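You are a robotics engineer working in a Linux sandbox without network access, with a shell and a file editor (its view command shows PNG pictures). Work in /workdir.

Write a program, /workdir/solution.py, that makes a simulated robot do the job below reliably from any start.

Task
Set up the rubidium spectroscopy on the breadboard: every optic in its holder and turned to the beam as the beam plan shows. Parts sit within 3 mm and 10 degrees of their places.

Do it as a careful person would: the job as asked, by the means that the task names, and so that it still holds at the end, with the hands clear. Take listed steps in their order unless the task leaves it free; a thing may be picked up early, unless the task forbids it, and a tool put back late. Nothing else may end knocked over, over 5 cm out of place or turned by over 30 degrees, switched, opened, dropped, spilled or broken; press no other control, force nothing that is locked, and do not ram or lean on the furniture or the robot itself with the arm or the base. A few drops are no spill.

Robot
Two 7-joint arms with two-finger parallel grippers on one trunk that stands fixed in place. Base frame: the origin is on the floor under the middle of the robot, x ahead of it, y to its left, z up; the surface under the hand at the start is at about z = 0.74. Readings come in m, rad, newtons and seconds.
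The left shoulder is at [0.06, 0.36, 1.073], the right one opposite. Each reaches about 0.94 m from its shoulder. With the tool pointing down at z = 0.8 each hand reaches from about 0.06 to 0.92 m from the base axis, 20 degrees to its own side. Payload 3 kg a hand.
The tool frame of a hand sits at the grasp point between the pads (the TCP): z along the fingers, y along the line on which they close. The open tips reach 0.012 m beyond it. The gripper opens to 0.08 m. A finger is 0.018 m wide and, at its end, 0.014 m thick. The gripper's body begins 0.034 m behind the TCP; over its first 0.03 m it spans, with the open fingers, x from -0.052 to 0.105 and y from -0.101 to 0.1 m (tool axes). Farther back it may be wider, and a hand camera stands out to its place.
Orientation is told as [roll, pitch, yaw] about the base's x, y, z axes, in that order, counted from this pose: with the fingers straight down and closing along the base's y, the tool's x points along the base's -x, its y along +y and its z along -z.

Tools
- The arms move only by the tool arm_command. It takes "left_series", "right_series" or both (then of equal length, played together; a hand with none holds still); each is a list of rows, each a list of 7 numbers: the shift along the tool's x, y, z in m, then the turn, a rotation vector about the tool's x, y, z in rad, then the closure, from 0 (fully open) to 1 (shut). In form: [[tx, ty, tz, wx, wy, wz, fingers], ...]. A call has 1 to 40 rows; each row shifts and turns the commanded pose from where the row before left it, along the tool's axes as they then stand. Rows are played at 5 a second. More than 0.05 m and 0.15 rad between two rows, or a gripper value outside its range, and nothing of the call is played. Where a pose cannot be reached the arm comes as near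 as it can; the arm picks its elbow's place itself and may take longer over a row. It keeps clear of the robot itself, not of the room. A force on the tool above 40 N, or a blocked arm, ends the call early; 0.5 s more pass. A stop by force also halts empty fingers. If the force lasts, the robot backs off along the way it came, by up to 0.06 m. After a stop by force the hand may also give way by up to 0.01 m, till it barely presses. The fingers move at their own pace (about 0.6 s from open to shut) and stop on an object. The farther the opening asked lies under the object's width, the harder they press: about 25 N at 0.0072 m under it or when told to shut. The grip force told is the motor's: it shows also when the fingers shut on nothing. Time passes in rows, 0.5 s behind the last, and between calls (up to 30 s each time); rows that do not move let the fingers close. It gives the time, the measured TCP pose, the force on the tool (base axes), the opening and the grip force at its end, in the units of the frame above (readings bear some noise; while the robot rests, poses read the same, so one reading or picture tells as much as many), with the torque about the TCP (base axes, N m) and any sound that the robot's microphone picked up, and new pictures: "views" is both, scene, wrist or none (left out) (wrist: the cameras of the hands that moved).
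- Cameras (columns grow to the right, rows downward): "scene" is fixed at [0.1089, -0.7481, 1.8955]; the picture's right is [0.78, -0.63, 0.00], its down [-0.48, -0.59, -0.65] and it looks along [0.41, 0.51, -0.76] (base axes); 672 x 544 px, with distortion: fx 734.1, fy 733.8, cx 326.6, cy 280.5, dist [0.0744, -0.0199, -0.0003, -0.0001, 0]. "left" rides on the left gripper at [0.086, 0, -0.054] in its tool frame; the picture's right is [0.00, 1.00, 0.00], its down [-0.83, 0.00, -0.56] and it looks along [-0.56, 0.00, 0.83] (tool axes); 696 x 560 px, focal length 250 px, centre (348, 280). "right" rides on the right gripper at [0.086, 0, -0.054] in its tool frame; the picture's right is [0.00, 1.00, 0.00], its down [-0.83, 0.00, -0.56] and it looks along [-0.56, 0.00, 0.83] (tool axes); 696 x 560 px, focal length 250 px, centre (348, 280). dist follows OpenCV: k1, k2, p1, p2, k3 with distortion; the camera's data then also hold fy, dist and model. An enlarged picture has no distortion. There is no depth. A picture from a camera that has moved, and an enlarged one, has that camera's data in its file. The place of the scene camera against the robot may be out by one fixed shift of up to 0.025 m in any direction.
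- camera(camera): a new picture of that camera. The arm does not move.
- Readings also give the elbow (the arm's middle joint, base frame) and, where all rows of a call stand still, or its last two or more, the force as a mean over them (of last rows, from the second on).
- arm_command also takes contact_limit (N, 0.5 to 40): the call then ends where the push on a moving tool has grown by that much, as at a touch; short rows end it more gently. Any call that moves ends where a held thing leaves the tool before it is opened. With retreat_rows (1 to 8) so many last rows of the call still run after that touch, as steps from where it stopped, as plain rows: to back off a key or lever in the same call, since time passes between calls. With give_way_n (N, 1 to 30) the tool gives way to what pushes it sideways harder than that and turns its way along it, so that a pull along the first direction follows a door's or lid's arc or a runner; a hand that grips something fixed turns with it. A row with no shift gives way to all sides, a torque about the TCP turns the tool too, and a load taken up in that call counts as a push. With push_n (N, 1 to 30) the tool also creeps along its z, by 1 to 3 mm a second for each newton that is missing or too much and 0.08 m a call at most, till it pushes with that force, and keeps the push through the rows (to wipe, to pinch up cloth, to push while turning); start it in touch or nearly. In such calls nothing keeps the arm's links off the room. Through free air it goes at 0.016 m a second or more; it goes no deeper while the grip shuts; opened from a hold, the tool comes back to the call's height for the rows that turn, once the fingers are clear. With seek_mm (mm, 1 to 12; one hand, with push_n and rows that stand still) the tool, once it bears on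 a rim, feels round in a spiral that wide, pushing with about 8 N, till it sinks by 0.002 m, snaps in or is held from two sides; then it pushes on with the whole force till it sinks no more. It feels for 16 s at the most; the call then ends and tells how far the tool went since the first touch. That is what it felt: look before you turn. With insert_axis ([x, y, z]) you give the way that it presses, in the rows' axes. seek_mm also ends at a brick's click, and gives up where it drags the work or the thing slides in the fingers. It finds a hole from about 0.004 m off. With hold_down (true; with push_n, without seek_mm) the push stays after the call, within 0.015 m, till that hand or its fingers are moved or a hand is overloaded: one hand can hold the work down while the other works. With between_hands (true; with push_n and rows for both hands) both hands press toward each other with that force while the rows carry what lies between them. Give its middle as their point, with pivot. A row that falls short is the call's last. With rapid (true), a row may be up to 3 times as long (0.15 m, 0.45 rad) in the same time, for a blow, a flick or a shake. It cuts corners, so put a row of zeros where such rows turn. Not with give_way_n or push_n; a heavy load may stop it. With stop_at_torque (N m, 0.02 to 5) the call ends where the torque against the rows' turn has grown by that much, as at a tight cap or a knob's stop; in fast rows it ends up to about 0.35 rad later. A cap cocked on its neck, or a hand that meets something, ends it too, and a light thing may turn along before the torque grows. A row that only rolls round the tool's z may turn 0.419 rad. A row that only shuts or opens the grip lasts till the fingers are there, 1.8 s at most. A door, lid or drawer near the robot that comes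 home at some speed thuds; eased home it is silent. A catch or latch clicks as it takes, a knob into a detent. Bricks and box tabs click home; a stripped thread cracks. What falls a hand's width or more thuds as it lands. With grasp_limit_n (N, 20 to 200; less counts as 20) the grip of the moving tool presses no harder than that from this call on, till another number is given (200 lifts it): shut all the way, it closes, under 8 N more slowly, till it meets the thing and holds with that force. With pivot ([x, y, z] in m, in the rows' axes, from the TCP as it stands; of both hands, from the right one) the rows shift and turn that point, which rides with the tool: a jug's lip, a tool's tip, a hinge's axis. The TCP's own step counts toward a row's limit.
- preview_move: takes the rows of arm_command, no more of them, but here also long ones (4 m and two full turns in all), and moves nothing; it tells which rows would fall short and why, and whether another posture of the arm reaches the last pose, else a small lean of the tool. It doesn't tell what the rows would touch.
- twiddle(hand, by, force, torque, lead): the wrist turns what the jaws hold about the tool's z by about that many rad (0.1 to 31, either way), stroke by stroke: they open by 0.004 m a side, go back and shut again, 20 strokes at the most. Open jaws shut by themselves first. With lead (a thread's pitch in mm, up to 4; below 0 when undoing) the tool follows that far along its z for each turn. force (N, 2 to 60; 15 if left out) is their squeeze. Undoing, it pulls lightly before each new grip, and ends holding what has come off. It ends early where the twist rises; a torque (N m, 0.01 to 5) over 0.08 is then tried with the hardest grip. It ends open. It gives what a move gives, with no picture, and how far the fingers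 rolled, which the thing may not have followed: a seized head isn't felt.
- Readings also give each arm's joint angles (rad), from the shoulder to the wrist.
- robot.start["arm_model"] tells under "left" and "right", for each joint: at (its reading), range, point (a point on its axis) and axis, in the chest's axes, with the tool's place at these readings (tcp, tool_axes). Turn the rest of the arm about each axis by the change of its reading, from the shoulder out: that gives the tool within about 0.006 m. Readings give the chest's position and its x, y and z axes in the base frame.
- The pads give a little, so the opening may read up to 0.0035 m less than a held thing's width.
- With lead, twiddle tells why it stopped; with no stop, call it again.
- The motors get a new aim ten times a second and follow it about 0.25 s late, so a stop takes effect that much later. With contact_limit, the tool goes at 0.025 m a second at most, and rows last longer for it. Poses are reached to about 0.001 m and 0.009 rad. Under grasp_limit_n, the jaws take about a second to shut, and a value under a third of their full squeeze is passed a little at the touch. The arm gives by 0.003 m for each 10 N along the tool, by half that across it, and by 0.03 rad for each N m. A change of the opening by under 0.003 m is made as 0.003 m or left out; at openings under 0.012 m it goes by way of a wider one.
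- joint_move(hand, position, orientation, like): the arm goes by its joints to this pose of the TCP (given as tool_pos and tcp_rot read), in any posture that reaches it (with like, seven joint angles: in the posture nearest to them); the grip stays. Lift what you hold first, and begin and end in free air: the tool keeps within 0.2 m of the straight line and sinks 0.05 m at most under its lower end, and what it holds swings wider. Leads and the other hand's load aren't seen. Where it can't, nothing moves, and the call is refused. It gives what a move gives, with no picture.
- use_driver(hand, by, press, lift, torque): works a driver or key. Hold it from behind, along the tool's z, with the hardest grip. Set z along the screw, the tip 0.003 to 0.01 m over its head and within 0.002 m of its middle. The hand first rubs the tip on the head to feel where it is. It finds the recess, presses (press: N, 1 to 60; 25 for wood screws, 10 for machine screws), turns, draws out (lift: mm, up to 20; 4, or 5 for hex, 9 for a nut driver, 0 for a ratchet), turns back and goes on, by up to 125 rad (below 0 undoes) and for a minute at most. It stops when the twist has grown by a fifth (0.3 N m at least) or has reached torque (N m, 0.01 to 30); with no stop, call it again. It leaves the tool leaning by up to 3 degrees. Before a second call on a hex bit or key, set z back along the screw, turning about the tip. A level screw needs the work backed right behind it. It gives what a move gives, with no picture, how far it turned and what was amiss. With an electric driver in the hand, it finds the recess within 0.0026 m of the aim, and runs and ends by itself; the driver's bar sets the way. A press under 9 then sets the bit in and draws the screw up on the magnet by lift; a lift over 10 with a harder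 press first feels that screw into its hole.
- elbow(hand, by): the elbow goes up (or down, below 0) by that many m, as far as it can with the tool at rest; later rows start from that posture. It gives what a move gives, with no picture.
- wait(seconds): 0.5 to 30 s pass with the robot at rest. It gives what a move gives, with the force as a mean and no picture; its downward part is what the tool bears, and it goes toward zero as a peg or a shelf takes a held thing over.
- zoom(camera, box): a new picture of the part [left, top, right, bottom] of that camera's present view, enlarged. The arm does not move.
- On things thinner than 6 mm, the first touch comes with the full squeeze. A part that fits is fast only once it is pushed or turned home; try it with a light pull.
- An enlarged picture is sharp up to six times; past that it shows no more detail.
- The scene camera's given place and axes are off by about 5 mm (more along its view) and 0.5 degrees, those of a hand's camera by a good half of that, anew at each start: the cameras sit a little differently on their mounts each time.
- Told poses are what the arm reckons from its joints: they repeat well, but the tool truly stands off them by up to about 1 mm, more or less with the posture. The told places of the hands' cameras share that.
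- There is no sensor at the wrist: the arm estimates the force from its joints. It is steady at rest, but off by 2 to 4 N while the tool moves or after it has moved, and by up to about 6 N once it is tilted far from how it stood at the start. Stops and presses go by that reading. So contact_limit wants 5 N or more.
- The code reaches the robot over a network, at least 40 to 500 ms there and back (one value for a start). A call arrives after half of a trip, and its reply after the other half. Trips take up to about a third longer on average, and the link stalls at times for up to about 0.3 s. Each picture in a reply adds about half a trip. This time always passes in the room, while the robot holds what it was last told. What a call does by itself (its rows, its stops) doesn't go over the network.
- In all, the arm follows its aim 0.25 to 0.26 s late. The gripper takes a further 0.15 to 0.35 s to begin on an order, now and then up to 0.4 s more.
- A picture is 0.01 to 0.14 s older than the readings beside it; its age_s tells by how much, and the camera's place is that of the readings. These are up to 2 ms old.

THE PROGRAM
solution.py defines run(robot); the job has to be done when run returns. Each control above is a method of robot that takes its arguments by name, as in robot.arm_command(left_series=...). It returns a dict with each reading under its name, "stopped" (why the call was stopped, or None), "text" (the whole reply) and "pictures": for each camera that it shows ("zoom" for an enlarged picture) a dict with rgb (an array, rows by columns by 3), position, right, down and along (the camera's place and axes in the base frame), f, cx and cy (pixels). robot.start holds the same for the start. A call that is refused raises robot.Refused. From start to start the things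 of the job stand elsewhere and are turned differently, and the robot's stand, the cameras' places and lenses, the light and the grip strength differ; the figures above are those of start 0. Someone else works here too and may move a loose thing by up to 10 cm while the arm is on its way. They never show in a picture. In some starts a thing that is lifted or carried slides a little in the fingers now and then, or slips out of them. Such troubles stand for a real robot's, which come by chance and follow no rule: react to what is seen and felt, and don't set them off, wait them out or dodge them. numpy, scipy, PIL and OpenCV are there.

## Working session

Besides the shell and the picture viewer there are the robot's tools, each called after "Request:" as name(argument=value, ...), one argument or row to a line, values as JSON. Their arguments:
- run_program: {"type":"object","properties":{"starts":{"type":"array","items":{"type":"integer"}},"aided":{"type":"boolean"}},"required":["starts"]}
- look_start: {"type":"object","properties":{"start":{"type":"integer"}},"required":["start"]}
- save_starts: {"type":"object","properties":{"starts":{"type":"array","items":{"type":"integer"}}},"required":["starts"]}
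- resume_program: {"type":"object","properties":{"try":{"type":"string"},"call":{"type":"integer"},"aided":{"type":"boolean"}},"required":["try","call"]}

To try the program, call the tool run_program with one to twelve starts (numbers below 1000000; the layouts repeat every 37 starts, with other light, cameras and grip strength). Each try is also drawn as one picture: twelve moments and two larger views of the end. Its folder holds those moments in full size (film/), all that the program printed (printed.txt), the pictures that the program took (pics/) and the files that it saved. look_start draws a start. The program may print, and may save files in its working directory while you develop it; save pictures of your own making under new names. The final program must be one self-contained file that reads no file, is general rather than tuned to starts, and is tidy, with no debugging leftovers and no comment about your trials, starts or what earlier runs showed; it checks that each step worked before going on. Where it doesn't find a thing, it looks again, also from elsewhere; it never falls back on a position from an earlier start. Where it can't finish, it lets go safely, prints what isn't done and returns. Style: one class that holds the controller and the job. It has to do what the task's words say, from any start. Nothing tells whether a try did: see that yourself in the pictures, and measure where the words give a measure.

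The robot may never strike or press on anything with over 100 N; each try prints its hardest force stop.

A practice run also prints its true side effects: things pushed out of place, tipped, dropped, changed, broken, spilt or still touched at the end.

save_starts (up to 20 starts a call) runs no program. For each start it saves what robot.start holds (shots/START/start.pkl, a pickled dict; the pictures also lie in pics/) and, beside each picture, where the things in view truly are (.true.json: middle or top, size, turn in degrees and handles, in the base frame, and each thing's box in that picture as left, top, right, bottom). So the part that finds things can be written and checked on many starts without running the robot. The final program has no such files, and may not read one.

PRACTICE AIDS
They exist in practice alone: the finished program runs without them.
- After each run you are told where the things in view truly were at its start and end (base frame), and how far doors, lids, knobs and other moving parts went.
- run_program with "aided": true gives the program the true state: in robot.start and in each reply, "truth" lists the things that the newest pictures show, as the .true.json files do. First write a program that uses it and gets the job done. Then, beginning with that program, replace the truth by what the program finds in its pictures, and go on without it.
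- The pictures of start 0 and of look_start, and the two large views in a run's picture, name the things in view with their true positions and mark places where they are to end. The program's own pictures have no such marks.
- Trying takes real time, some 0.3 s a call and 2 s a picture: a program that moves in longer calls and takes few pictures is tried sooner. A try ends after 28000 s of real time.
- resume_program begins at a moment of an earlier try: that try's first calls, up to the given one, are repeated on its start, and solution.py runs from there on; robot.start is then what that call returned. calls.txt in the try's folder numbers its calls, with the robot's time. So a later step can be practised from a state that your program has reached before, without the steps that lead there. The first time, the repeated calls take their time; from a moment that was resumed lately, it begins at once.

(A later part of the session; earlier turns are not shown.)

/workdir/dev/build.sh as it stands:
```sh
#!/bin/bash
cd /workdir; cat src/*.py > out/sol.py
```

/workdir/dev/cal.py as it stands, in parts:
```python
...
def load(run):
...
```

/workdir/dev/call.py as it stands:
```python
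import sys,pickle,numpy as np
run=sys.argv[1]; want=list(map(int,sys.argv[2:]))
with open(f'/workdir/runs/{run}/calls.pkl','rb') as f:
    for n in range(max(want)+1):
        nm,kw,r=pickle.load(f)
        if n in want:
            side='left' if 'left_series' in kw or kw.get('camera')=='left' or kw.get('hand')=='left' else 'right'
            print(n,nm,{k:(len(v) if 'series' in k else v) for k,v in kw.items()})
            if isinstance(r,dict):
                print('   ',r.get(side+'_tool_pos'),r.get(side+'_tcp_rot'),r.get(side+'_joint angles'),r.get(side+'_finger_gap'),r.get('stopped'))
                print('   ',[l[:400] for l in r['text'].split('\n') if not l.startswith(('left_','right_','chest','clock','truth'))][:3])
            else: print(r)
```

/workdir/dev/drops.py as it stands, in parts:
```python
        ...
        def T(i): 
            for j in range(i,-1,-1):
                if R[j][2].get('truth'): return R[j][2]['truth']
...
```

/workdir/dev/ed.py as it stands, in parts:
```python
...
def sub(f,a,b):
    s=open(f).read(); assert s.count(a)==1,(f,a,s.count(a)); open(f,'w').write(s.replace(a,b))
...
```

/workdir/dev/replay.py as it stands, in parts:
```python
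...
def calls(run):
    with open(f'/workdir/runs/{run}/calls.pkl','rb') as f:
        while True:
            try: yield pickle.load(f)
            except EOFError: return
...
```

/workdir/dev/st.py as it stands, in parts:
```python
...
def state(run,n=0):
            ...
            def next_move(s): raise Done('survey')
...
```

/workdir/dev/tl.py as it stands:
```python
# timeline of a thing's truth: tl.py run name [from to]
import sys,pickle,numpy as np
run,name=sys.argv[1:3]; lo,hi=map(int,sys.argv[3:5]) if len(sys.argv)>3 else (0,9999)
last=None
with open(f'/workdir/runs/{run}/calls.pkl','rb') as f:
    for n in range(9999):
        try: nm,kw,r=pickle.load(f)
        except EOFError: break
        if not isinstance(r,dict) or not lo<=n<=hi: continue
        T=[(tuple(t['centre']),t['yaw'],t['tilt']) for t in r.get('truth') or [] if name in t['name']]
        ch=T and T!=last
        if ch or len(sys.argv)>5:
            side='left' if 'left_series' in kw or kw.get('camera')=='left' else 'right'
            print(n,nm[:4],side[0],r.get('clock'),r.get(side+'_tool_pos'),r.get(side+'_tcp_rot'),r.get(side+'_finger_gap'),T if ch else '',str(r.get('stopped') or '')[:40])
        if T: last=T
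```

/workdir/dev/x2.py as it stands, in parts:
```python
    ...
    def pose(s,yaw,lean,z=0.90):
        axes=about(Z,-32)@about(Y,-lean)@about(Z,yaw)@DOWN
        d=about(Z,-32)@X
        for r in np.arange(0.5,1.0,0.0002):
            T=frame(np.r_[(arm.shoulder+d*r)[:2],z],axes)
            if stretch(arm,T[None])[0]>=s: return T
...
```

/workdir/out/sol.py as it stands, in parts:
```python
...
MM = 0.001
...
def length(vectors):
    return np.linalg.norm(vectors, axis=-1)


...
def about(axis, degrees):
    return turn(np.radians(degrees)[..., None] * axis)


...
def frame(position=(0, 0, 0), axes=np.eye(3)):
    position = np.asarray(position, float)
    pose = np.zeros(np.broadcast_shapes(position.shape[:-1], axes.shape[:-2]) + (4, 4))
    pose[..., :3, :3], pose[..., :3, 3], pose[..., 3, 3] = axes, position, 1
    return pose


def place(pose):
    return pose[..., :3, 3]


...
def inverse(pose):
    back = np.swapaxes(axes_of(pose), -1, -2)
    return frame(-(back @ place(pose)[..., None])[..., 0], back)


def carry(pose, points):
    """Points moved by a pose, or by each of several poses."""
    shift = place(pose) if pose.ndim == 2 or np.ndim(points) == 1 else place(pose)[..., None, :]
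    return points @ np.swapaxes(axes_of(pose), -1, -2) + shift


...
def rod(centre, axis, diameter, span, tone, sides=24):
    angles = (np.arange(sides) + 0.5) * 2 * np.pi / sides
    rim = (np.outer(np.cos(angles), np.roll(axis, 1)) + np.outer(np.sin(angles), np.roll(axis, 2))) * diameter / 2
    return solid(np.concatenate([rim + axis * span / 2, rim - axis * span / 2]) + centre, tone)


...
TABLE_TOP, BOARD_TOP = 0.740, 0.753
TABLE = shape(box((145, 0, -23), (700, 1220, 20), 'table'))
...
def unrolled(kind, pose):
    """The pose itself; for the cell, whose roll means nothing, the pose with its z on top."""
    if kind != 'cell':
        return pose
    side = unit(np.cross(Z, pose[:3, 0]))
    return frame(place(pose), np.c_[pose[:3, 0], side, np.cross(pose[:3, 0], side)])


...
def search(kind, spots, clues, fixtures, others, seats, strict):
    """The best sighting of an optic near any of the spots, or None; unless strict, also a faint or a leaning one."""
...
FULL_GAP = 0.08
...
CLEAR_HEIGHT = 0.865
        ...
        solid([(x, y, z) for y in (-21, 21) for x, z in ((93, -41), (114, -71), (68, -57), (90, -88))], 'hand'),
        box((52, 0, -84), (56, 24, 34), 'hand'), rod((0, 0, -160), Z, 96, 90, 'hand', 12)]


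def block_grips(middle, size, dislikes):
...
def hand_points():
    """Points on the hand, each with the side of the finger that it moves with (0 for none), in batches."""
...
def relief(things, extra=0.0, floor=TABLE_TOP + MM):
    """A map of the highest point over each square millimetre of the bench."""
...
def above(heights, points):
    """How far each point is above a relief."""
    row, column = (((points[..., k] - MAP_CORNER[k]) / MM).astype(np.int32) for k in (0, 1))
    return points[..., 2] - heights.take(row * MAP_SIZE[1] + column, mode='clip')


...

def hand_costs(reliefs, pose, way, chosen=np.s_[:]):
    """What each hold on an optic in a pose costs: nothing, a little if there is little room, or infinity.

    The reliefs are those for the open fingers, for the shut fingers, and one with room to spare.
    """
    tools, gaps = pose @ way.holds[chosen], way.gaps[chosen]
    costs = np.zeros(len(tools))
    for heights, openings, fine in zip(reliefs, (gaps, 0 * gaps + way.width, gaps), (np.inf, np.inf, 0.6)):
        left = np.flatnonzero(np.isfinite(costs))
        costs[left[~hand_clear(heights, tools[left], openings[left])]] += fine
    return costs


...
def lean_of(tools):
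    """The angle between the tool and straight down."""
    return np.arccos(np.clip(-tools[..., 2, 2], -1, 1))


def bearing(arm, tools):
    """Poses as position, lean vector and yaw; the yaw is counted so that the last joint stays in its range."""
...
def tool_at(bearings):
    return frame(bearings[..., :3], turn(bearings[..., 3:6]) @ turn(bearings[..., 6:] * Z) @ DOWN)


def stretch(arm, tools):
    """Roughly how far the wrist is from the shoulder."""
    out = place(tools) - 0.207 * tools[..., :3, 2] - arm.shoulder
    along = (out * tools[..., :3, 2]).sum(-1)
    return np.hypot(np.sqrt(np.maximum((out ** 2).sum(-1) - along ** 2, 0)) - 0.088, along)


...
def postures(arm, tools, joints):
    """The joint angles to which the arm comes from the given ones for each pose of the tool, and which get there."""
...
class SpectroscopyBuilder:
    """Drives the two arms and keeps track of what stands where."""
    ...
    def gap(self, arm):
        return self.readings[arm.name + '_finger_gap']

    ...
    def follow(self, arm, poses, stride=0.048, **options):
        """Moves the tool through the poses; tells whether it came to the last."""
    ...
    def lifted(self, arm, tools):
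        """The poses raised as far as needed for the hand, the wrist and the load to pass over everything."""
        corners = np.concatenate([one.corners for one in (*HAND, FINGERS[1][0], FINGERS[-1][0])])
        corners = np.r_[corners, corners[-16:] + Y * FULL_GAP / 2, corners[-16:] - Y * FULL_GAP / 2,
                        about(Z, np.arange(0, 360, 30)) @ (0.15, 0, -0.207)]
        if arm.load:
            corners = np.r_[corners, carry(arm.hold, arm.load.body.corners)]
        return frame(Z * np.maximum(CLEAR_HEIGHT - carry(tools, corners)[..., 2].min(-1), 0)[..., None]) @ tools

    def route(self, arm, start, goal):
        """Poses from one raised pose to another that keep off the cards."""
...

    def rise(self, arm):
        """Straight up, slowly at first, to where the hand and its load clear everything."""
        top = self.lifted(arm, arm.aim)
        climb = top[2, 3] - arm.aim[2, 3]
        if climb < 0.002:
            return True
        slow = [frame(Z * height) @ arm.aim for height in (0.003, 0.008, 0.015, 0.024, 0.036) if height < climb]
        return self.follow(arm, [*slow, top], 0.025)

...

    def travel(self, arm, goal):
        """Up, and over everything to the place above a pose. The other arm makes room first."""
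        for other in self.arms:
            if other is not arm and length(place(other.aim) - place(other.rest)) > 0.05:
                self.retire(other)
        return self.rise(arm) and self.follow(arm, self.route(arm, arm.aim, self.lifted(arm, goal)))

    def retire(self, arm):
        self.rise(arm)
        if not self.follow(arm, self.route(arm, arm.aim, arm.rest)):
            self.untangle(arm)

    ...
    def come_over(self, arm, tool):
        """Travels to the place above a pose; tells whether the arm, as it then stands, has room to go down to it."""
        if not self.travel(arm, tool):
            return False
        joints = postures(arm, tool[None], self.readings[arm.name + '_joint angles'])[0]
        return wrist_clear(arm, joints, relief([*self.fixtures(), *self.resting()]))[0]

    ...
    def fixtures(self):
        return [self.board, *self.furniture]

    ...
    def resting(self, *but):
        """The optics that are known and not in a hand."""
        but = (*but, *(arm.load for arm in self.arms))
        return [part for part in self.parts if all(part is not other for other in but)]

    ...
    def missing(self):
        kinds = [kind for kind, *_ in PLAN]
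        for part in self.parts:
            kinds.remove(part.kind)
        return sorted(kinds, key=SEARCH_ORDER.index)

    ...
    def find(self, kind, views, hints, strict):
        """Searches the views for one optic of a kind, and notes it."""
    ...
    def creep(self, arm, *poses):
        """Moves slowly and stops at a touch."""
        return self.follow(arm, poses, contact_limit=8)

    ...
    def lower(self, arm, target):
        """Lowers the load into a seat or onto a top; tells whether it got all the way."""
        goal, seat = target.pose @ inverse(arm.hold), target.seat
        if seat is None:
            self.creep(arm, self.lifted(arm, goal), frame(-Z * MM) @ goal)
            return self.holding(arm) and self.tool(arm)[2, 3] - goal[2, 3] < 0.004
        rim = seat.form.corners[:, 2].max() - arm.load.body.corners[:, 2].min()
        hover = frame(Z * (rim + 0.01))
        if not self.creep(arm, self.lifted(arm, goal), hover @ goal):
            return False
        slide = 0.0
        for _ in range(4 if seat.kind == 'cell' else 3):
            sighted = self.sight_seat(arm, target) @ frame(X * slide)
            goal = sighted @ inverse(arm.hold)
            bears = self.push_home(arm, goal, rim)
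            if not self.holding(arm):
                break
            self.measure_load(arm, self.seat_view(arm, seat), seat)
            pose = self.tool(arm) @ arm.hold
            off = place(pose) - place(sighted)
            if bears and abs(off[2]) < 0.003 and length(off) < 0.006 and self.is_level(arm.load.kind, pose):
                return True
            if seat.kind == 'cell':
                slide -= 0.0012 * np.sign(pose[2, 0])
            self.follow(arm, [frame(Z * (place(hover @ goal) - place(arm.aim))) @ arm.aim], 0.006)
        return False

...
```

```bash
cd /workdir/dev; cat > forces.py <<'E'
import sys,pickle,re,numpy as np
for run in sys.argv[1:]:
    L=open(f'/workdir/runs/{run}/log.txt').read().split('\n'); ev=[]
    for l in L:
        if 'MOVE' in l: mv=l[l.index('MOVE'):]
        if '  meas' in l: me=l[l.find('ERR'):]
        if 'grip True' in l:
            z=float(re.search(r'from\(\S+ \S+ (\S+)\)',mv).group(1))
            if 750.5<z<751.9 or 758.5<z<759.6: ev.append((int(l[1:].split()[0]),mv[5:52],me))
    R=[]
    with open(f'/workdir/runs/{run}/calls.pkl','rb') as f:
        while True:
            try: nm,kw,r=pickle.load(f)
            except EOFError: break
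            R.append((nm,kw,{k:v for k,v in r.items() if k!='pictures'} if isinstance(r,dict) else {}))
    for n,mv,me in ev:
        s='left' if 'left_series' in R[n][1] else 'right'
        print(run[4:],n,mv,me[:22],*[R[i][2].get(s+'_contact_force') for i in (n-1,n,n+1)],(1e3*(np.array(R[n][2][s+'_tool_pos'])-R[n-1][2][s+'_tool_pos'])).round(1),R[n][2][s+'_torque'])
E
python forces.py 018_start8 018_start13 018_start14 018_start15 016_start5 016_start9 | cut -c1-230; python call.py 018_start8 370 371 372; python tl.py 018_start8 blue 360 376 all | cut -c1-200
```

```text
start8 237 iris>HOME left c0.1 w38 g52 lean15/15 from(592. ERR(0.1 -1.7 0.8) y0 t [-0.4, -0.8, 1.2] [-0.4, -0.9, 1.2] [-3.2, 0.5, -0.1] [ 0.  -0.1  0.1] [0.11, 0.09, -0.01]
start8 303 cube>HOME left c1.7 w34 g42 lean0/0 from(574.2  ERR(0.7 0.7 1.5) y-0 t [-1.3, 1.2, -0.1] [-1.3, 1.3, 0.2] [0.2, 1.2, -0.7] [-0.1 -0.4  0.1] [-0.02, -0.09, -0.21]
start8 371 blue waveplate>HOME left c0.0 w38 g52 lean1/0 f ERR(0.2 -0.1 -0.0) y-0 [-0.6, -0.6, -0.6] [-0.4, -0.7, -0.5] [-2.0, -0.4, 11.3] [-0.1 -0.1  0.2] [0.03, 0.03, -0.06]
start8 453 blue waveplate>HOME left c0.1 w38 g52 lean10/15 ERR(1.7 0.2 0.1) y-0 t [-1.3, 0.7, 2.5] [-0.5, 0.7, 0.8] [-0.7, -0.2, 0.5] [-0.4  0.3  0. ] [-0.24, 0.06, -0.11]
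start8 478 blue waveplate>HOME left c0.1 w38 g52 lean15/15 ERR(-0.1 -1.2 0.2) y-1 [0.1, -0.7, 0.6] [0.1, 0.0, 1.7] [-1.2, 1.0, 0.0] [-0.1  0.   0.3] [-0.25, 0.15, -0.07]
start8 523 filter>HOME right c0.1 w36 g51 lean0/0 from(701 ERR(0.1 2.5 0.5) y-2 t [1.3, -1.3, 4.2] [1.6, -1.3, 4.1] [0.5, -1.5, -1.9] [0.2 0.  0.4] [0.26, 0.1, -0.11]
start13 106 mirror>HOME left c0.1 w38 g53 lean0/0 from(777. ERR(-0.1 -1.1 0.4) y0  [1.6, 0.1, 1.8] [1.7, 0.0, 1.7] [1.2, 0.1, -1.6] [0.  0.  0.1] [0.03, 0.12, 0.2]
start13 129 mirror>socket left c3.4 w18 g34 lean30/60 from( ERR(-0.2 -0.8 -0.0) y3 [4.2, 1.0, 0.9] [3.5, 0.9, 1.0] [3.8, 2.4, -1.1] [-0.4  0.4  0. ] [-0.12, 0.01, -0.16]
start13 173 dump>HOME left c0.1 w23 g38 lean0/0 from(547.3  ERR(-0.6 -0.4 -0.4) y- [1.8, -1.3, 1.4] [1.9, -1.1, 1.3] [0.9, -0.2, -0.7] [0.2 0.1 0.1] [0.06, 0.0, 0.02]
start13 265 mirror>HOME left c0.1 w38 g53 lean0/0 from(520. ERR(0.9 1.2 -0.3) y0 t [2.5, -0.6, 0.9] [2.6, -1.3, -0.4] [2.9, -0.6, -0.7] [0.  0.  0.1] [0.12, 0.09, -0.04]
start13 356 blue waveplate>HOME left c0.0 w38 g52 lean0/0 f ERR(0.2 0.4 -0.6) y-1  [1.6, -0.3, 0.6] [2.4, -0.3, -0.5] [2.5, -1.7, -1.3] [-0.4  0.3  0.1] [0.1, -0.05, 0.13]
start13 444 mirror>HOME left c0.1 w38 g53 lean0/0 from(486. ERR(0.6 -0.2 0.1) y0 t [0.7, -0.9, 1.0] [1.5, -1.1, 2.1] [2.2, 0.0, -1.5] [-0.1  0.1  0.2] [0.22, -0.01, -0.03]
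start14 103 mirror>socket left c3.4 w18 g34 lean31/60 from( ERR(0.7 0.8 -0.1) y-54 [-0.2, 0.6, 2.2] [-0.3, 0.8, 2.2] [0.8, 1.6, 0.1] [-0.1 -0.2  0. ] [-0.13, 0.06, 0.03]
start14 405 mirror>HOME right c0.1 w38 g53 lean0/0 from(753 ERR(-0.9 0.1 0.7) y0 t [-1.4, -1.7, -0.2] [-1.1, -1.6, -0.1] [0.0, -1.1, -2.8] [0.1 0.  0.1] [0.31, -0.08, 0.08]
start14 428 mirror>HOME left c0.1 w38 g53 lean0/0 from(619. ERR(0.4 -0.4 0.0) y-0  [-0.1, 0.8, 1.3] [0.1, 0.6, 0.7] [0.3, 1.3, -0.3] [ 0.   0.2 -0.1] [-0.09, 0.01, -0.14]
start14 451 lens>HOME right c0.0 w38 g52 lean0/0 from(773.6 ERR(0.1 -0.8 0.6) y0 t [-0.6, -1.2, -0.3] [-0.7, -1.2, -0.3] [0.0, -0.5, -2.3] [-0.2 -0.2 -0.1] [0.19, -0.08, 0.12]
start14 474 photodiode>HOME left c0.0 w32 g47 lean0/0 from( ERR(-0.1 -0.3 0.0) y1  [0.1, 0.5, 3.5] [0.2, 0.7, 3.5] [0.5, 0.5, -0.2] [ 0.1 -0.1  0.1] [-0.22, 0.06, -0.11]
start15 161 mirror>HOME left c0.4 w38 g53 lean15/15 from(59 ERR(0.0 -1.0 0.2) y0 t [-0.3, -0.3, -0.4] [-0.4, -0.2, -0.5] [-0.5, 0.0, -1.9] [0.  0.1 0.1] [-0.12, -0.37, 0.11]
start15 229 cube>HOME left c1.7 w34 g42 lean0/0 from(597.5  ERR(0.5 -0.7 1.3) y0 t [0.9, 0.8, 1.5] [-0.9, 1.4, 3.6] [0.9, 0.0, -2.0] [0.  0.4 0.2] [0.06, 0.01, 0.03]
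start15 345 filter>HOME left c1.1 w36 g51 lean15/15 from(62 ERR(1.0 -1.5 0.4) y-2  [1.6, 0.3, -0.7] [1.4, 0.2, -0.8] [0.8, -1.4, -1.4] [-0.5  0.3  0. ] [-0.15, -0.1, 0.02]
start15 390 mirror>HOME right c0.1 w38 g53 lean0/0 from(795 ERR(1.1 -0.7 -0.4) y-0 [0.2, -1.9, -0.8] [0.5, -2.0, -0.8] [1.4, 1.8, -2.6] [0.1 0.  0. ] [0.09, -0.03, 0.11]
start15 413 lens>HOME left c0.0 w38 g52 lean0/0 from(675.4  ERR(-0.2 0.1 0.1) y0 t [0.1, 0.4, -1.8] [0.2, 0.4, -1.9] [-1.6, 0.2, 1.0] [-0.1 -0.1 -0.1] [-0.02, -0.33, 0.06]
start5 194 collimator>socket left c1.8 w30 g45 lean0/0 fro ERR(-0.8 -0.2 -0.4) y0 [1.2, 0.1, 0.6] [1.4, 0.9, -0.6] [0.1, 1.0, -0.5] [ 0.7 -0.3  0.4] [-0.36, -0.08, 0.1]
start5 216 collimator>HOME left c1.8 w16 g31 lean21/21 fro ERR(-0.2 0.2 -0.1) y1  [1.0, 1.2, 2.9] [1.1, 1.6, 2.9] [0.3, 1.6, -1.2] [0.3 0.1 0.1] [-0.19, 0.24, -0.01]
start5 238 cube>HOME left c1.7 w34 g42 lean0/0 from(610.4  ERR(-0.2 -0.5 0.9) y-1 [1.3, 0.2, 1.2] [0.7, 0.8, 1.8] [0.4, 3.1, -2.2] [-0.1  0.   0.2] [-0.11, 0.19, 0.15]
start5 290 mirror>HOME left c0.1 w38 g53 lean0/0 from(610. ERR(-1.2 -0.9 0.2) y-0 [1.1, -0.2, 1.6] [-0.3, 0.1, 2.9] [0.8, 1.0, -1.8] [-0.1  0.1 -0.5] [-0.09, 0.05, 0.03]
start9 198 mirror>HOME left c0.1 w38 g53 lean0/0 from(460. ERR(0.0 -1.3 -0.3) y-0 [-0.8, 0.1, -2.2] [-0.6, 0.7, -1.1] [-0.1, -1.6, -4.0] [ 0.  -0.3  0.1] [-0.13, -0.18, 0.05]
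start9 243 yellow waveplate>HOME right c0.0 w38 g52 lean0/ ERR(0.1 1.2 -0.2) y1 t [-1.1, 0.1, 0.9] [-0.7, 0.0, 1.2] [-1.0, 0.9, -0.7] [-0.1 -0.1 -0.4] [0.02, -0.12, 0.13]
start9 287 mirror>HOME right c0.2 w38 g53 lean15/15 from(5 ERR(-0.6 0.9 -0.1) y-0 [1.4, 0.8, 2.3] [1.4, 0.7, 2.5] [0.6, 0.5, -1.9] [ 0.1 -0.1  0.3] [0.0, 0.03, -0.04]
370 arm_command {'left_series': 2, 'views': 'none', 'contact_limit': 8}
    [0.649, 0.3543, 0.8109] [-0.014, 0.005, 1.478] [-0.677, 0.681, 0.681, 2.033, -0.695, 0.654, 1.941] 0.0526 None
    ["left joints allow a turn about the tool's z of: [5.76, -1.222]"]
371 arm_command {'left_series': 1, 'views': 'none'}
    [0.6489, 0.3542, 0.8111] [-0.014, 0.004, 1.478] [-0.679, 0.679, 0.681, 2.033, -0.695, 0.654, 1.941] 0.0365 None
    ["left joints allow a turn about the tool's z of: [5.76, -1.222]"]
372 arm_command {'left_series': 9, 'views': 'none'}
    [0.6505, 0.3542, 0.8364] [-0.026, 0.002, 1.477] [-0.705, 0.627, 0.716, 2.049, -0.654, 0.674, 1.916] 0.0169 stopped in row 5 (left hand): the force on the tool passed its limit at 40 N (the readings are from after the stop); the commanded pose is now the measured one
    ["left joints allow a turn about the tool's z of: [5.76, -1.222]", 'stops so far: 1, the hardest at 40 N', 'stopped in row 5 (left hand): the force on the tool passed its limit at 40 N (the readings are from after the stop); the commanded pose is now the measured one']
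360 arm_ l 826.0 [0.6835, 0.1485, 0.877] [-0.005, 0.002, -0.789] 0.0526 [((0.649, 0.354, 0.789), -5.0, 0)] 
361 arm_ l 827.7 [0.6835, 0.1481, 0.877] [-0.005, 0.002, -0.789] 0.0797  
362 came l None None None None  
363 arm_ l 832.8 [0.6397, 0.4359, 0.9012] [-0.002, -0.003, 1.049] 0.0797  
364 came l None None None None  
365 prev l None None None None  
366 arm_ l 835.9 [0.6494, 0.3542, 0.8772] [-0.003, 0.004, 1.482] 0.0797  
367 arm_ l 837.4 [0.6496, 0.3541, 0.8772] [-0.005, 0.005, 1.478] 0.0526  
368 arm_ l 839.5 [0.6496, 0.3539, 0.8515] [-0.005, 0.005, 1.478] 0.0526  
369 came l None None None None  
370 arm_ l 843.3 [0.649, 0.3543, 0.8109] [-0.014, 0.005, 1.478] 0.0526  
371 arm_ l 845.5 [0.6489, 0.3542, 0.8111] [-0.014, 0.004, 1.478] 0.0365  
372 arm_ l 847.4 [0.6505, 0.3542, 0.8364] [-0.026, 0.002, 1.477] 0.0169 [((0.651, 0.353, 0.789), -5.0, 3)] stopped in row 5 (left hand): the force 
373 came l None None None None [((0.65, 0.353, 0.789), -6.0, 4)] 
374 arm_ l 851.3 [0.6498, 0.3554, 0.9169] [-0.017, 0.002, 1.478] 0.0 [((0.648, 0.353, 0.789), -6.0, 0)] 
375 arm_ l 852.9 [0.6499, 0.355, 0.9171] [-0.018, 0.002, 1.477] 0.015  
376 arm_ l 854.3 [0.6612, 0.4195, 0.9002] [0.001, 0.004, 1.395] 0.015  
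```

```bash
cd /workdir && grep -v "  home" runs/018_start8/log.txt | sed -n '/^\[443/,/^\[49/p' | cut -c1-200 | head -40
```

```text
[443 1000s 1294r] STOCK board (685.3 -38.8 753.0) missing ['mirror'] ['coll50', 'phot46', 'yell54', 'lens41', 'cube41', 'cell35', 'mirr55', 'mirr53', 'mirr42', 'dump45', 'iris40', 'filt46', 'blue42'] 
[443 1000s 1294r]    now blue waveplate (653.1 351.9 751.4) up1.00 s0.42 new ERR(2.0 0.1 0.1) y0 t5/0
[443 1000s 1294r]    MISSING ['mirror']
[443 1000s 1298r] MOVE blue waveplate>HOME left c0.1 w38 g52 lean10/15 from(653.1 351.9 751.4) t3
[446 1027s 1319r]   meas 1 shift (0.2 -0.1 -0.1) ERR(2.2 0.1 0.0) y-0 t5/0 c0.1
[451 1034s 1327r]   meas 2 shift (-0.4 0.2 0.0) ERR(1.7 0.2 0.1) y-0 t5/0 c0.1
[453 1040s 1331r]   grip True gap36.3 F42.5
[456 1049s 1345r]   load s0.62 d (-1.1 0.1 0.1) (-5.2 -1.1 0.2) gap36.3 ERR(0.5 -1.5 -0.2) y-1 t5/5
[458 1052s 1351r]   load s0.67 d (-0.2 0.0 0.0) (-0.2 0.1 -0.1) gap36.3 ERR(-0.4 -1.7 -0.1) y-1 t0/0
[460 1058s 1360r]   load s0.74 d (-0.2 0.0 0.0) (0.2 0.1 -0.1) gap36.3 ERR(-0.3 -1.8 -0.0) y-1 t0/0
[460 1058s 1360r]   seat (0.3 -0.8 0.0)
[463 1082s 1399r]   SEEK (2.6 -3.0 -19.4) 
[465 1084s 1405r]   load s0.73 d (-1.0 -0.1 -1.0) (-0.0 0.8 0.1) gap36.1 ERR(1.1 -3.5 -0.8) y-0 t2/7
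[469 1091s 1413r]   put ERR(1.3 -0.9 -0.2) y0 t0/0
[469 1091s 1414r] MOVE blue waveplate>HOME left c0.1 w38 g52 lean15/15 from(567.3 288.1 751.0) t1
[471 1094s 1418r]   meas 1 shift (-1.6 0.1 -0.0) ERR(-0.3 -0.8 -0.2) y-1 t0/0 c0.1
[476 1101s 1425r]   meas 2 shift (0.2 -0.5 0.4) ERR(-0.1 -1.2 0.2) y-1 t0/0 c0.1
[478 1107s 1430r]   grip True gap36.1 F43.4
[481 1112s 1440r]   load s0.67 d (-0.4 0.1 0.1) (0.3 0.4 0.2) gap36.1 ERR(0.3 -1.3 0.3) y0 t1/1
[483 1118s 1447r]   load s0.74 d (-0.4 0.1 0.1) (0.2 0.0 0.0) gap36.1 ERR(0.6 -1.2 0.5) y-0 t0/1
[483 1118s 1447r]   seat (0.3 -0.9 0.0)
[487 1126s 1459r]   load s0.73 d (-0.2 0.0 0.1) (0.1 0.2 0.1) gap36.1 ERR(0.6 -1.0 0.0) y-0 t0/0
[491 1133s 1466r]   put ERR(0.3 1.2 -0.2) y0 t0/0
```

```bash
cd /workdir/dev; cat t28.py st.py ed.py mk.sh two.sh res.sh; grep -h "  load" ../runs/01[3468]*/log.txt | python -c "
import sys,re,numpy as np
D=[]
for l in sys.stdin:
    m=re.search(r'load s(\S+) d \((.*?)\) \((.*?)\)',l)
    if m and float(m.group(1))>0.3: D.append([*map(float,m.group(2).split()),*map(float,m.group(3).split())])
D=np.array(D); print(len(D)); k=np.argsort(-np.linalg.norm(D[:,:3],axis=1))[:16]; print(D[k]); print(D[np.argsort(-abs(D[:,4]))[:8]])"
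```

```text
# stress: one part standing (cell lying) far behind the board. t28.py seed...
from st import *
from t8 import tell
import sys
RUNS=['014_start3','013_start4','016_start5','014_start8','016_start11','016_start14','016_start15']
KINDS=[k for k,*_ in PLAN]
def case(seed):
    rng=np.random.default_rng(seed); b=state(RUNS[seed%7],0); b.say=lambda *a:None
    kind='cell' if seed%2 else KINDS[rng.integers(14)]; body=SHAPES[kind]
    while True:
        p=carry(b.board.pose,np.array([rng.uniform(.14,.187),rng.uniform(-.35,.35),0])); p[2]=0.74+0.0125*(kind=='cell')
        P=frame(p,about(Z,rng.uniform(0,360))); pts=carry(P,body.skin[:,:3])
        d=min(length(carry(P,body.centre)-a.shoulder) for a in b.arms)
        if 0.87<d<0.935 and above(relief(b.fixtures(),-0.001,0.0),pts).min()>0: break
    b.parts=[Record(kind=kind,body=body,pose=P,moved=0,handy=None,stuck=None)]; b.d=d
    return b
def play(b,n=7):
    o=[]
    for k in range(n):
        m=SpectroscopyBuilder.next_move(b)
        if not m: break
        o.append(tell(m) if m.way else 'DRAG %s%s l%.0f'%(m.part.kind[:4],(1e3*m.shift[:2]).round(),57.3*lean_of(m.tool))); m.part.pose=unrolled(m.part.kind,m.target.pose) if m.way else frame(m.shift)@m.part.pose; m.part.moved+=1
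    return o
if __name__=='__main__':
  for a in sys.argv[1:]:
    t0=time.time()
    if ':' in a:
        run,n=a.split(':'); b=state(run,int(n)); o=play(b,40); print(a,'STUCK '+str([p.kind for p,_ in b.open_jobs()]) if b.open_jobs() else 'ok',len(o),' '.join(o),f't{time.time()-t0:.0f}',flush=True); continue
    b=case(int(a)); p=b.parts[0]; at=place(p.pose).copy(); yaw=np.degrees(np.arctan2(p.pose[1,0],p.pose[0,0]))%180; o=play(b)
    print(a,'STUCK' if b.open_jobs() else 'ok',p.kind,vv_(at[:2]),f'y{yaw:.0f} d{b.d:.3f}',' '.join(o),f't{time.time()-t0:.0f}',flush=True)
# state(run,n): builder as it was at call n; views(b,run,ns)
from replay import *
from solh import _NAMES
def pack(b): return dict(mounts=[a.mount for a in b.arms],board=b.board.pose,furn=[(f.side,len(f.body.solids)==1,f.pose) for f in b.furniture],parts=[(p.kind,p.pose) for p in b.parts])
def state(run,n=0):
    fn=f'/workdir/runs/{run}/states.pkl'
    if not os.path.exists(fn):
        class K(recorded(run)._Dev):
            def next_move(s): raise Done('survey')
        pickle.dump((0,pack(replay(run,999,K))),open(fn,'wb'))
    S=None
    with open(fn,'rb') as f:
        while True:
            try: k,s=pickle.load(f)
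            except EOFError: break
            if S is None or k<=n: S=s
    class R:
        class Refused(Exception): pass
        def say(s,*a): print(*a)
    r=R(); r.start=decode(next(calls(run))[2]); r.truth=[]; r.f=None; b=Dev(r)
    for a,m in zip(b.arms,S['mounts']): a.mount=m
    b.board=Record(body=BOARD,pose=S['board']); b.furnish([Record(body=CARD if c else STANDS[sd],pose=P,side=sd) for sd,c,P in S['furn']])
    b.parts=[Record(kind=k,body=SHAPES[k],pose=P,moved=0,handy=None,stuck=None,score=0) for k,P in S['parts']]
    return b
def views(b,run,ns):
    V=[]
    for n,(name,kw,rep) in enumerate(calls(run)):
        if isinstance(rep,dict):
            if 'left_tool_pos' in rep: b.readings=rep
            if rep.get('truth'): b.robot.truth=rep['truth']
            if n in ns and rep['pictures']:
                k,p=list(decode(rep)['pictures'].items())[0]; V.append(b.view_of([a for a in b.arms if a.name==kw['camera']][0],p)); V[-1].n=n
        if n>=max(ns): return V
def lying_pose(kind,t):
    "rough"
    return None
def show(V,things,size=330,pad=0.06):
    ims=[]
    for v in V:
        c,d=project(v,carry(things[0][1],things[0][0].centre)); h=pad*v.f/d; k=size/(2*h); off=c-h
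        im=cv2.warpAffine(rgb_of(v),np.array([[k,0,(.5-off[0])*k-.5],[0,k,(.5-off[1])*k-.5]]),(size,size))
        for (body,P),col in zip(things,((0,255,0),(255,0,0),(255,255,0))): dr(v,body,P,im,k,col,off)
        ims.append(im)
    sheet(ims,min(len(ims),4),name='/workdir/out/a.png')
c,d,e,f,g,h=['/workdir/'+x for x in ('src/c_vision.py','src/d_grasp.py','src/e_job.py','src/f_steps.py','src/g_steps.py','dev/hook.py')]
a_,b_='/workdir/src/a_geometry.py','/workdir/src/b_models.py'
def sub(f,a,b):
    s=open(f).read(); assert s.count(a)==1,(f,a,s.count(a)); open(f,'w').write(s.replace(a,b))
def between(f,a,b,new):
    s=open(f).read(); assert s.count(a)==1,(a,s.count(a)); i=s.index(a); j=s.index(b,i+1) if b else len(s); open(f,'w').write(s[:i]+new+s[j:])
#!/bin/bash
# mk.sh [final] : builds solution.py with (default) or without the dev hook
cd /workdir; dev/build.sh
if [ "$1" = final ]; then cp out/sol.py solution.py; else cat out/sol.py dev/hook.py > solution.py; fi
python -m py_compile solution.py && python -m pyflakes out/sol.py 2>/dev/null; wc -l solution.py
#!/bin/bash
# two.sh script args... : splits the args over two cores
export OMP_NUM_THREADS=1 OPENBLAS_NUM_THREADS=1; cd /workdir/dev; s=$1; shift; A=(); B=(); i=0
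for x in "$@"; do if (( i++ % 2 )); then B+=("$x"); else A+=("$x"); fi; done
python $s "${A[@]}" > /tmp/a.txt 2>&1 &
sleep 4; python $s "${B[@]}" > /tmp/b.txt 2>&1; wait; cat /tmp/a.txt /tmp/b.txt | grep -v "^DONE"
#!/bin/bash
# res.sh RUN CALL MOVES "kinds tuple"
cd /workdir; dev/build.sh; (cat out/sol.py dev/hook.py; echo "RUN,CALL,MOVES,ONLY='$1',$2,$3,${4:-()}"; cat dev/res_hook.py) > solution.py
1072
[[ -1.   -0.    8.9   0.   -1.    0. ]
 [ -1.5   0.1   7.7  -0.   -2.8   0.1]
 [ -4.9   0.5   3.4  -0.5   2.8   0.2]
 [  4.   -0.1  -3.3  -0.   14.5  -0.1]
 [ -4.6   0.   -0.2  -0.4  10.   -0.3]
 [ -4.3   0.    1.5   0.   -1.1   0.1]
 [ -0.5   0.2   4.2   0.2  -0.1   0.1]
 [ -0.5   0.1   3.9  -0.   -0.8  -0.1]
 [ -3.3  -0.1   1.7   0.3   2.3  -0.3]
 [  2.8   0.5   2.3  -0.  -11.9   0.1]
 [ -3.2   0.2   1.2   0.1   0.1  -0.1]
 [  0.9   0.    3.   -0.1   4.    0.2]
 [ -2.1   0.    2.2  -0.   10.7   0.1]
 [  0.3  -0.1  -3.    0.   -4.8   0.2]
 [  2.2  -0.4  -1.6  -0.2  -1.2  -0.1]
 [ -2.5   0.2   1.1  -0.3   0.2   0. ]]
[[  4.   -0.1  -3.3  -0.   14.5  -0.1]
 [  0.3  -0.    0.2   0.  -13.9  -0.1]
 [ -0.7   0.1  -1.   -0.1  13.6   0.4]
 [  0.3   0.1  -2.1  -0.1  12.1   0.1]
 [  2.8   0.5   2.3  -0.  -11.9   0.1]
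 [ -0.3  -0.1   2.1   0.1 -11.3  -0.5]
 [ -2.1   0.    2.2  -0.   10.7   0.1]
 [  1.5  -0.   -2.2  -0.  -10.4   0. ]]
```

```bash
cd /workdir && cat > /tmp/p.py <<'E'
from ed import *
sub(d,'''def hand_costs(''','''def headroom(heights, tools, gap, load):
    """For each pose of the tool: how far are the hand and the points of its load above the relief?"""
    hand = np.concatenate(hand_points(), 1).T[::2]
    return above(heights, carry(tools, np.r_[hand[:, :3] + hand[:, 4:] * Y * gap / 2, load])).min(-1)


def hand_costs(''')
sub(d,'''rod((0, 0, -160), Z, 96, 90, 'hand', 12)]
''','''rod((0, 0, -160), Z, 96, 90, 'hand', 12)]
WRIST_RIM = about(Z, np.arange(0, 360, 30)) @ (0.15, 0, -0.207)
''')
sub(e,'''        corners = np.r_[corners, corners[-16:] + Y * FULL_GAP / 2, corners[-16:] - Y * FULL_GAP / 2,
                        about(Z, np.arange(0, 360, 30)) @ (0.15, 0, -0.207)]
''','''        corners = np.r_[corners, corners[-16:] + Y * FULL_GAP / 2, corners[-16:] - Y * FULL_GAP / 2, WRIST_RIM]
''')
sub(e,'''    def rise(self, arm):
        """Straight up, slowly at first, to where the hand and its load clear everything."""
        top = self.lifted(arm, arm.aim)
        climb''','''    def skimmed(self, arm, tools):
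        """The poses at the heights at which the hand and its load pass safely over just what is under them."""
        heights, body = relief([*self.fixtures(), *self.resting()], 0.007), arm.load.body
        room = headroom(heights, tools, self.gap(arm), carry(arm.hold, np.r_[body.corners, body.skin[::4, :3]]))
        rises = np.maximum(0.016 - room, CLEAR_HEIGHT - carry(tools, WRIST_RIM)[..., 2].min(-1))
        return frame(Z * rises[..., None]) @ tools

    def hazard(self, arm, tools):
        """How bad a fall of the load from each pose would be: the higher and the nearer the table's edge, the worse."""
        corners = carry(tools @ arm.hold, arm.load.body.corners)
        x, y, _ = np.moveaxis(carry(inverse(self.board.pose), corners.mean(-2)), -1, 0)
        fall, edge = corners[..., 2].min(-1) - TABLE_TOP, TABLE.corners.min(0)
        return fall * np.exp(-np.minimum(x - edge[0], -np.abs(y) - edge[1]) / (0.06 + fall))

    def low_route(self, arm, goal):
        """Poses that take a load to the place above a pose, low over the bench and well in from its edges."""
        start, end = bearing(arm, arm.aim), bearing(arm, goal)
        pulls = (np.array([0.3, 0.8])[:, None, None] * (about(Z, np.arange(0, 360, 45)) @ X)).reshape(-1, 3)
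        first, last = np.array(list(product(np.pad(pulls, ((1, 0), (0, 4))), repeat=2))).swapaxes(0, 1)[:, :, None]
        share = np.linspace(0, 1, 241)[:, None]
        curves = start + (end - start) * share ** 2 * (3 - 2 * share) \\
            + share * (1 - share) * (first * (1 - share) + last * share)
        steps = np.diff(curves, axis=1, prepend=curves[:, :1])
        rows = np.maximum(length(steps[..., :3]) / 0.024, length(steps[..., 3:]) / 0.135).cumsum(1)
        tools = self.skimmed(arm, tool_at(curves[:, ::12]))
        hazards, wound = self.hazard(arm, tools), np.abs(bearing(arm, tools) - curves[:, ::12])[..., 6].max(1)
        best = np.argmin(hazards.max(1) + hazards.mean(1) + 0.0004 * rows[:, -1] + wound
                         + np.maximum(stretch(arm, tools) - 0.68, 0).sum(1))
        marks = np.linspace(0, rows[best, -1], 4 * int(rows[best, -1]) + 5)
        tools = self.skimmed(arm, tool_at(np.array([np.interp(marks, rows[best], one) for one in curves[best].T]).T))
        levels = maximum_filter(tools[:, 2, 3], 9)
        tools[:, 2, 3] = np.minimum(np.maximum.accumulate(levels), np.maximum.accumulate(levels[::-1])[::-1])
        return list(tools[::4])

    def rise(self, arm, top=None):
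        """Straight up, slowly at first, to a pose or to where the hand and its load clear everything."""
        top = self.lifted(arm, arm.aim) if top is None else top
        climb''')
sub(e,'''    def travel(self, arm, goal):
        """Up, and over everything to the place above a pose. The other arm makes room first."""
        for other in self.arms:
            if other is not arm and length(place(other.aim) - place(other.rest)) > 0.05:
                self.retire(other)
''','''    def travel(self, arm, goal, low=False):
        """Up, and over everything to the place above a pose. The other arm makes room first."""
        for other in self.arms:
            if other is not arm and length(place(other.aim) - place(other.rest)) > 0.05:
                self.retire(other)
        if low:
            top, *poses = self.low_route(arm, goal)
            return self.rise(arm, top) and self.follow(arm, poses)
''')
sub(e,'''        if not self.travel(arm, tool):
            return False
        joints''','''        if not self.travel(arm, tool, low=bool(arm.load) and not self.missing()):
            return False
        joints''')
sub(g,'''            self.creep(arm, self.lifted(arm, goal), frame(-Z * MM) @ goal)''','''            self.creep(arm, self.skimmed(arm, goal), frame(-Z * MM) @ goal)''')
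sub(g,'''        if not self.creep(arm, self.lifted(arm, goal), hover @ goal):''','''        if not self.creep(arm, self.skimmed(arm, goal), hover @ goal):''')
E
cd dev && PYTHONPATH=. python /tmp/p.py && ./build.sh && cat > t31.py <<'E'
# low routes of a whole offline plan: t31.py RUN:n
from st import *
import sys
for a in sys.argv[1:]:
    run,n=a.split(':'); b=state(run,int(n)); b.say=lambda *a:None; old=[];new=[]
    for k in range(40):
        m=SpectroscopyBuilder.next_move(b)
        if not m or not m.way: break
        arm=m.arm; arm.load,arm.hold,arm.aim=m.part,inverse(m.hold),m.part.pose@m.hold; arm.closure=1.0; b.readings=dict(b.readings); b.readings[arm.name+'_finger_gap']=m.way.width
        goal=m.target.pose@m.hold; t0=time.time()
        W=np.array(b.low_route(arm,goal)); t=time.time()-t0; H=np.array(b.route(arm,b.lifted(arm,arm.aim),b.lifted(arm,goal)))
        fall=lambda W:(carry(W@arm.hold,m.part.body.corners)[...,2].min(-1)-0.74)*1e3
        hn,ho=b.hazard(arm,W),b.hazard(arm,H); old.append(ho.max()); new.append(hn.max())
        line=place(W)[:,:2]; L=length(np.diff(line,axis=0)).sum(); J,ok=postures(arm,W,arm.at)
        print(f'{m.part.kind[:6]:6} lean{57.3*lean_of(W[0]):.0f}/{57.3*lean_of(W[-1]):.0f} rows {len(W)}/{len(H)} len {L*1e3:.0f}/{length(line[-1]-line[0])*1e3:.0f} fall {fall(W)[0]:.0f} {fall(W).max():.0f} {fall(W)[-1]:.0f} haz {hn.max()*1e3:.0f} {hn.mean()*1e3:.0f} / {ho.max()*1e3:.0f} {ho.mean()*1e3:.0f} ok{ok.all()} t{t:.1f}')
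        arm.load=None; m.part.pose=unrolled(m.part.kind,m.target.pose); m.part.moved+=1
    print(a,np.mean(new)*1e3,np.mean(old)*1e3)
E
./two.sh t31.py 018_start13:0 018_start8:0
```

```text
mirror lean0/0 rows 19/10 len 399/389 fall 39 64 52 haz 32 12 / 94 53 okTrue t1.4
collim lean0/0 rows 6/2 len 111/55 fall 50 64 64 haz 6 5 / 28 26 okTrue t0.7
iris   lean0/0 rows 18/6 len 402/271 fall 34 64 64 haz 15 11 / 68 43 okTrue t0.7
mirror lean0/0 rows 11/5 len 216/206 fall 32 64 64 haz 6 2 / 30 25 okTrue t1.0
dump   lean0/0 rows 19/9 len 412/381 fall 52 64 64 haz 18 10 / 61 44 okTrue t0.7
cube   lean0/0 rows 8/3 len 142/45 fall 63 69 64 haz 12 10 / 41 39 okTrue t0.9
cell   lean15/15 rows 14/6 len 236/234 fall 41 100 100 haz 28 8 / 41 29 okTrue t0.6
mirror lean0/0 rows 16/13 len 157/29 fall 34 64 64 haz 12 4 / 44 43 okTrue t0.9
blue w lean0/0 rows 17/7 len 361/303 fall 20 68 64 haz 12 7 / 43 42 okTrue t0.5
yellow lean0/0 rows 12/3 len 255/45 fall 100 100 64 haz 34 13 / 46 44 okTrue t0.5
filter lean0/0 rows 26/21 len 377/176 fall 51 64 64 haz 18 15 / 54 47 okTrue t0.7
mirror lean0/0 rows 18/12 len 386/239 fall 20 64 64 haz 26 19 / 112 71 okTrue t1.2
mirror lean0/0 rows 18/8 len 384/347 fall 52 64 64 haz 32 21 / 90 76 okTrue t0.6
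lens   lean0/0 rows 25/9 len 553/388 fall 20 64 64 haz 23 12 / 74 68 okTrue t0.6
photod lean15/15 rows 23/18 len 406/373 fall 32 64 64 haz 29 21 / 83 72 okTrue t0.8
018_start13:0 20.25301423867925 60.635113698858575
cube   lean0/0 rows 22/17 len 464/301 fall 64 64 52 haz 22 9 / 76 55 okTrue t0.6
blue w lean31/60 rows 31/27 len 333/90 fall 21 95 95 haz 32 11 / 67 60 okTrue t0.8
filter lean30/30 rows 46/43 len 620/476 fall 34 90 52 haz 13 7 / 55 38 okTrue t1.1
cell   lean16/30 rows 46/43 len 620/568 fall 25 82 21 haz 9 5 / 81 43 okTrue t0.7
collim lean15/15 rows 23/12 len 465/177 fall 39 105 64 haz 19 7 / 52 37 okTrue t1.3
iris   lean15/15 rows 15/6 len 327/273 fall 32 64 64 haz 9 5 / 58 39 okTrue t1.2
mirror lean15/15 rows 17/15 len 167/51 fall 34 64 64 haz 6 2 / 24 22 okTrue t1.2
dump   lean0/0 rows 11/7 len 208/116 fall 34 64 64 haz 14 9 / 50 39 okTrue t2.0
cube   lean0/0 rows 22/15 len 400/353 fall 52 72 68 haz 22 11 / 73 56 okTrue t0.9
cell   lean0/0 rows 30/12 len 673/536 fall 20 112 96 haz 27 15 / 75 57 okTrue t0.6
mirror lean0/0 rows 10/7 len 162/115 fall 34 64 64 haz 12 8 / 60 50 okTrue t1.0
blue w lean0/0 rows 27/23 len 451/270 fall 52 108 64 haz 23 9 / 50 45 okTrue t0.9
yellow lean0/0 rows 11/9 len 88/66 fall 34 64 64 haz 12 4 / 41 36 okTrue t1.7
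filter lean0/0 rows 17/7 len 365/286 fall 52 64 64 haz 13 9 / 53 47 okTrue t0.8
mirror lean0/0 rows 16/10 len 341/165 fall 20 64 64 haz 12 8 / 91 63 okTrue t2.2
mirror lean0/0 rows 13/10 len 178/131 fall 20 64 64 haz 23 14 / 102 81 okTrue t1.2
lens   lean15/15 rows 21/8 len 474/308 fall 32 64 64 haz 29 14 / 63 39 okTrue t1.1
photod lean0/0 rows 22/15 len 460/357 fall 34 64 64 haz 29 17 / 63 59 okTrue t1.7
018_start8:0 18.246547439087976 62.95256090035841
```

```bash
cd /workdir/dev && sed -i 's/self.resting()\], 0.007), arm.load.body/self.resting()], 0.016), arm.load.body/; s/np.maximum(0.016 - room/np.maximum(0.012 - room/' ../src/e_job.py && ./build.sh && ./two.sh t31.py 018_start13:0 018_start8:0 | cut -c1-100 && cat > /tmp/dr.py <<'E'
import pickle,numpy as np
from scipy.spatial.transform import Rotation as R
D=np.diag([-1.,1,-1]); out=[]
for run in ('018_start13','018_start8','018_start14'):
    prev=None
    with open(f'/workdir/runs/{run}/calls.pkl','rb') as f:
        while True:
            try: nm,kw,r=pickle.load(f)
            except EOFError: break
            if not isinstance(r,dict) or 'left_tool_pos' not in r: continue
            for s in ('left','right'):
                if nm=='arm_command' and s+'_series' in kw and not r['stopped'] and len(kw)==2 and r[s+'_grip_force']>15:
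                    p=np.array(prev[s+'_tool_pos']); A=R.from_euler('xyz',prev[s+'_tcp_rot']).as_matrix()@D; p0=p.copy()
                    for row in kw[s+'_series']: p=p+A@row[:3]; A=A@R.from_rotvec(row[3:6]).as_matrix()
                    if np.linalg.norm(p-p0)>0.15: out.append((np.linalg.norm(p-p0),*(np.array(r[s+'_tool_pos'])-p)))
            prev=r
o=np.array(out)*1e3; print(len(o)); print(o[np.argsort(-np.linalg.norm(o[:,1:],axis=1))[:8]].round(1))
E
python /tmp/dr.py
```

```text
mirror lean0/0 rows 19/10 len 399/389 fall 64 64 52 haz 33 14 / 94 53 okTrue t1.6
collim lean0/0 rows 7/2 len 124/55 fall 51 64 64 haz 6 5 / 28 26 okTrue t0.6
iris   lean0/0 rows 20/6 len 434/271 fall 34 64 64 haz 24 14 / 68 43 okTrue t0.7
mirror lean0/0 rows 13/5 len 257/206 fall 52 64 64 haz 7 4 / 30 25 okTrue t0.7
dump   lean0/0 rows 19/9 len 412/381 fall 52 103 103 haz 20 13 / 61 44 okTrue t1.3
cube   lean0/0 rows 8/3 len 142/45 fall 99 100 70 haz 25 21 / 41 39 okTrue t0.8
cell   lean15/15 rows 13/6 len 234/234 fall 37 104 104 haz 30 10 / 41 29 okTrue t0.6
mirror lean0/0 rows 16/13 len 157/29 fall 64 64 64 haz 13 10 / 44 43 okTrue t1.0
blue w lean0/0 rows 18/7 len 382/303 fall 21 104 64 haz 22 9 / 43 42 okTrue t0.6
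yellow lean0/0 rows 11/3 len 218/45 fall 108 108 64 haz 38 17 / 46 44 okTrue t0.6
filter lean0/0 rows 26/21 len 287/176 fall 64 64 64 haz 19 18 / 54 47 okTrue t1.8
mirror lean0/0 rows 18/12 len 284/239 fall 62 66 64 haz 60 24 / 112 71 okTrue t0.9
mirror lean0/0 rows 20/8 len 452/347 fall 52 64 64 haz 33 23 / 90 76 okTrue t1.3
lens   lean0/0 rows 25/9 len 553/388 fall 21 66 64 haz 23 13 / 74 68 okTrue t1.6
photod lean15/15 rows 27/18 len 594/373 fall 32 64 64 haz 31 23 / 83 72 okTrue t1.3
018_start13:0 25.643140428615688 60.635113698858575
cube   lean0/0 rows 22/17 len 478/301 fall 64 64 52 haz 23 9 / 76 55 okTrue t1.1
blue w lean31/60 rows 31/27 len 333/90 fall 31 95 95 haz 32 11 / 67 60 okTrue t0.9
filter lean30/30 rows 46/43 len 620/476 fall 34 97 52 haz 14 8 / 55 38 okTrue t1.8
cell   lean16/30 rows 48/43 len 653/568 fall 24 97 21 haz 10 6 / 81 43 okTrue t2.0
collim lean15/15 rows 18/12 len 340/177 fall 64 69 64 haz 19 9 / 52 37 okTrue t1.2
iris   lean15/15 rows 18/6 len 395/273 fall 52 64 64 haz 19 7 / 58 39 okTrue t1.5
mirror lean15/15 rows 17/15 len 148/51 fall 55 64 64 haz 6 3 / 24 22 okTrue t1.9
dump   lean0/0 rows 10/7 len 147/116 fall 48 64 64 haz 17 12 / 50 39 okTrue t2.0
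cube   lean0/0 rows 23/15 len 386/353 fall 52 68 68 haz 24 15 / 73 56 okTrue t1.7
cell   lean0/0 rows 28/12 len 629/536 fall 21 104 97 haz 29 15 / 75 57 okTrue t1.0
mirror lean0/0 rows 15/7 len 275/115 fall 39 64 64 haz 16 10 / 60 50 okTrue t2.1
blue w lean0/0 rows 25/23 len 342/270 fall 52 67 64 haz 12 8 / 50 45 okTrue t1.0
yellow lean0/0 rows 12/9 len 165/66 fall 34 64 64 haz 12 4 / 41 36 okTrue t1.5
filter lean0/0 rows 16/7 len 349/286 fall 52 64 64 haz 14 8 / 53 47 okTrue t1.7
mirror lean0/0 rows 16/10 len 341/165 fall 21 64 64 haz 13 9 / 91 63 okTrue t0.7
mirror lean0/0 rows 17/10 len 333/131 fall 21 64 64 haz 24 15 / 102 81 okTrue t1.7
lens   lean15/15 rows 22/8 len 502/308 fall 52 64 64 haz 23 13 / 63 39 okTrue t1.8
photod lean0/0 rows 23/15 len 511/357 fall 52 64 64 haz 56 37 / 63 59 okTrue t2.0
018_start8:0 20.100706553141034 62.95256090035841
40
[[ 4.071e+02  2.000e-01 -2.000e-01 -2.600e+00]
 [ 5.221e+02 -6.000e-01  1.300e+00 -2.100e+00]
 [ 2.341e+02  2.000e+00 -2.000e-01  1.100e+00]
 [ 6.665e+02  1.000e-01 -6.000e-01 -1.800e+00]
 [ 1.780e+02 -7.000e-01  1.500e+00  6.000e-01]
 [ 3.808e+02  1.200e+00  1.100e+00  6.000e-01]
 [ 1.894e+02 -1.500e+00 -1.000e-01 -3.000e-01]
 [ 3.471e+02 -1.500e+00 -5.000e-01 -0.000e+00]]
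```

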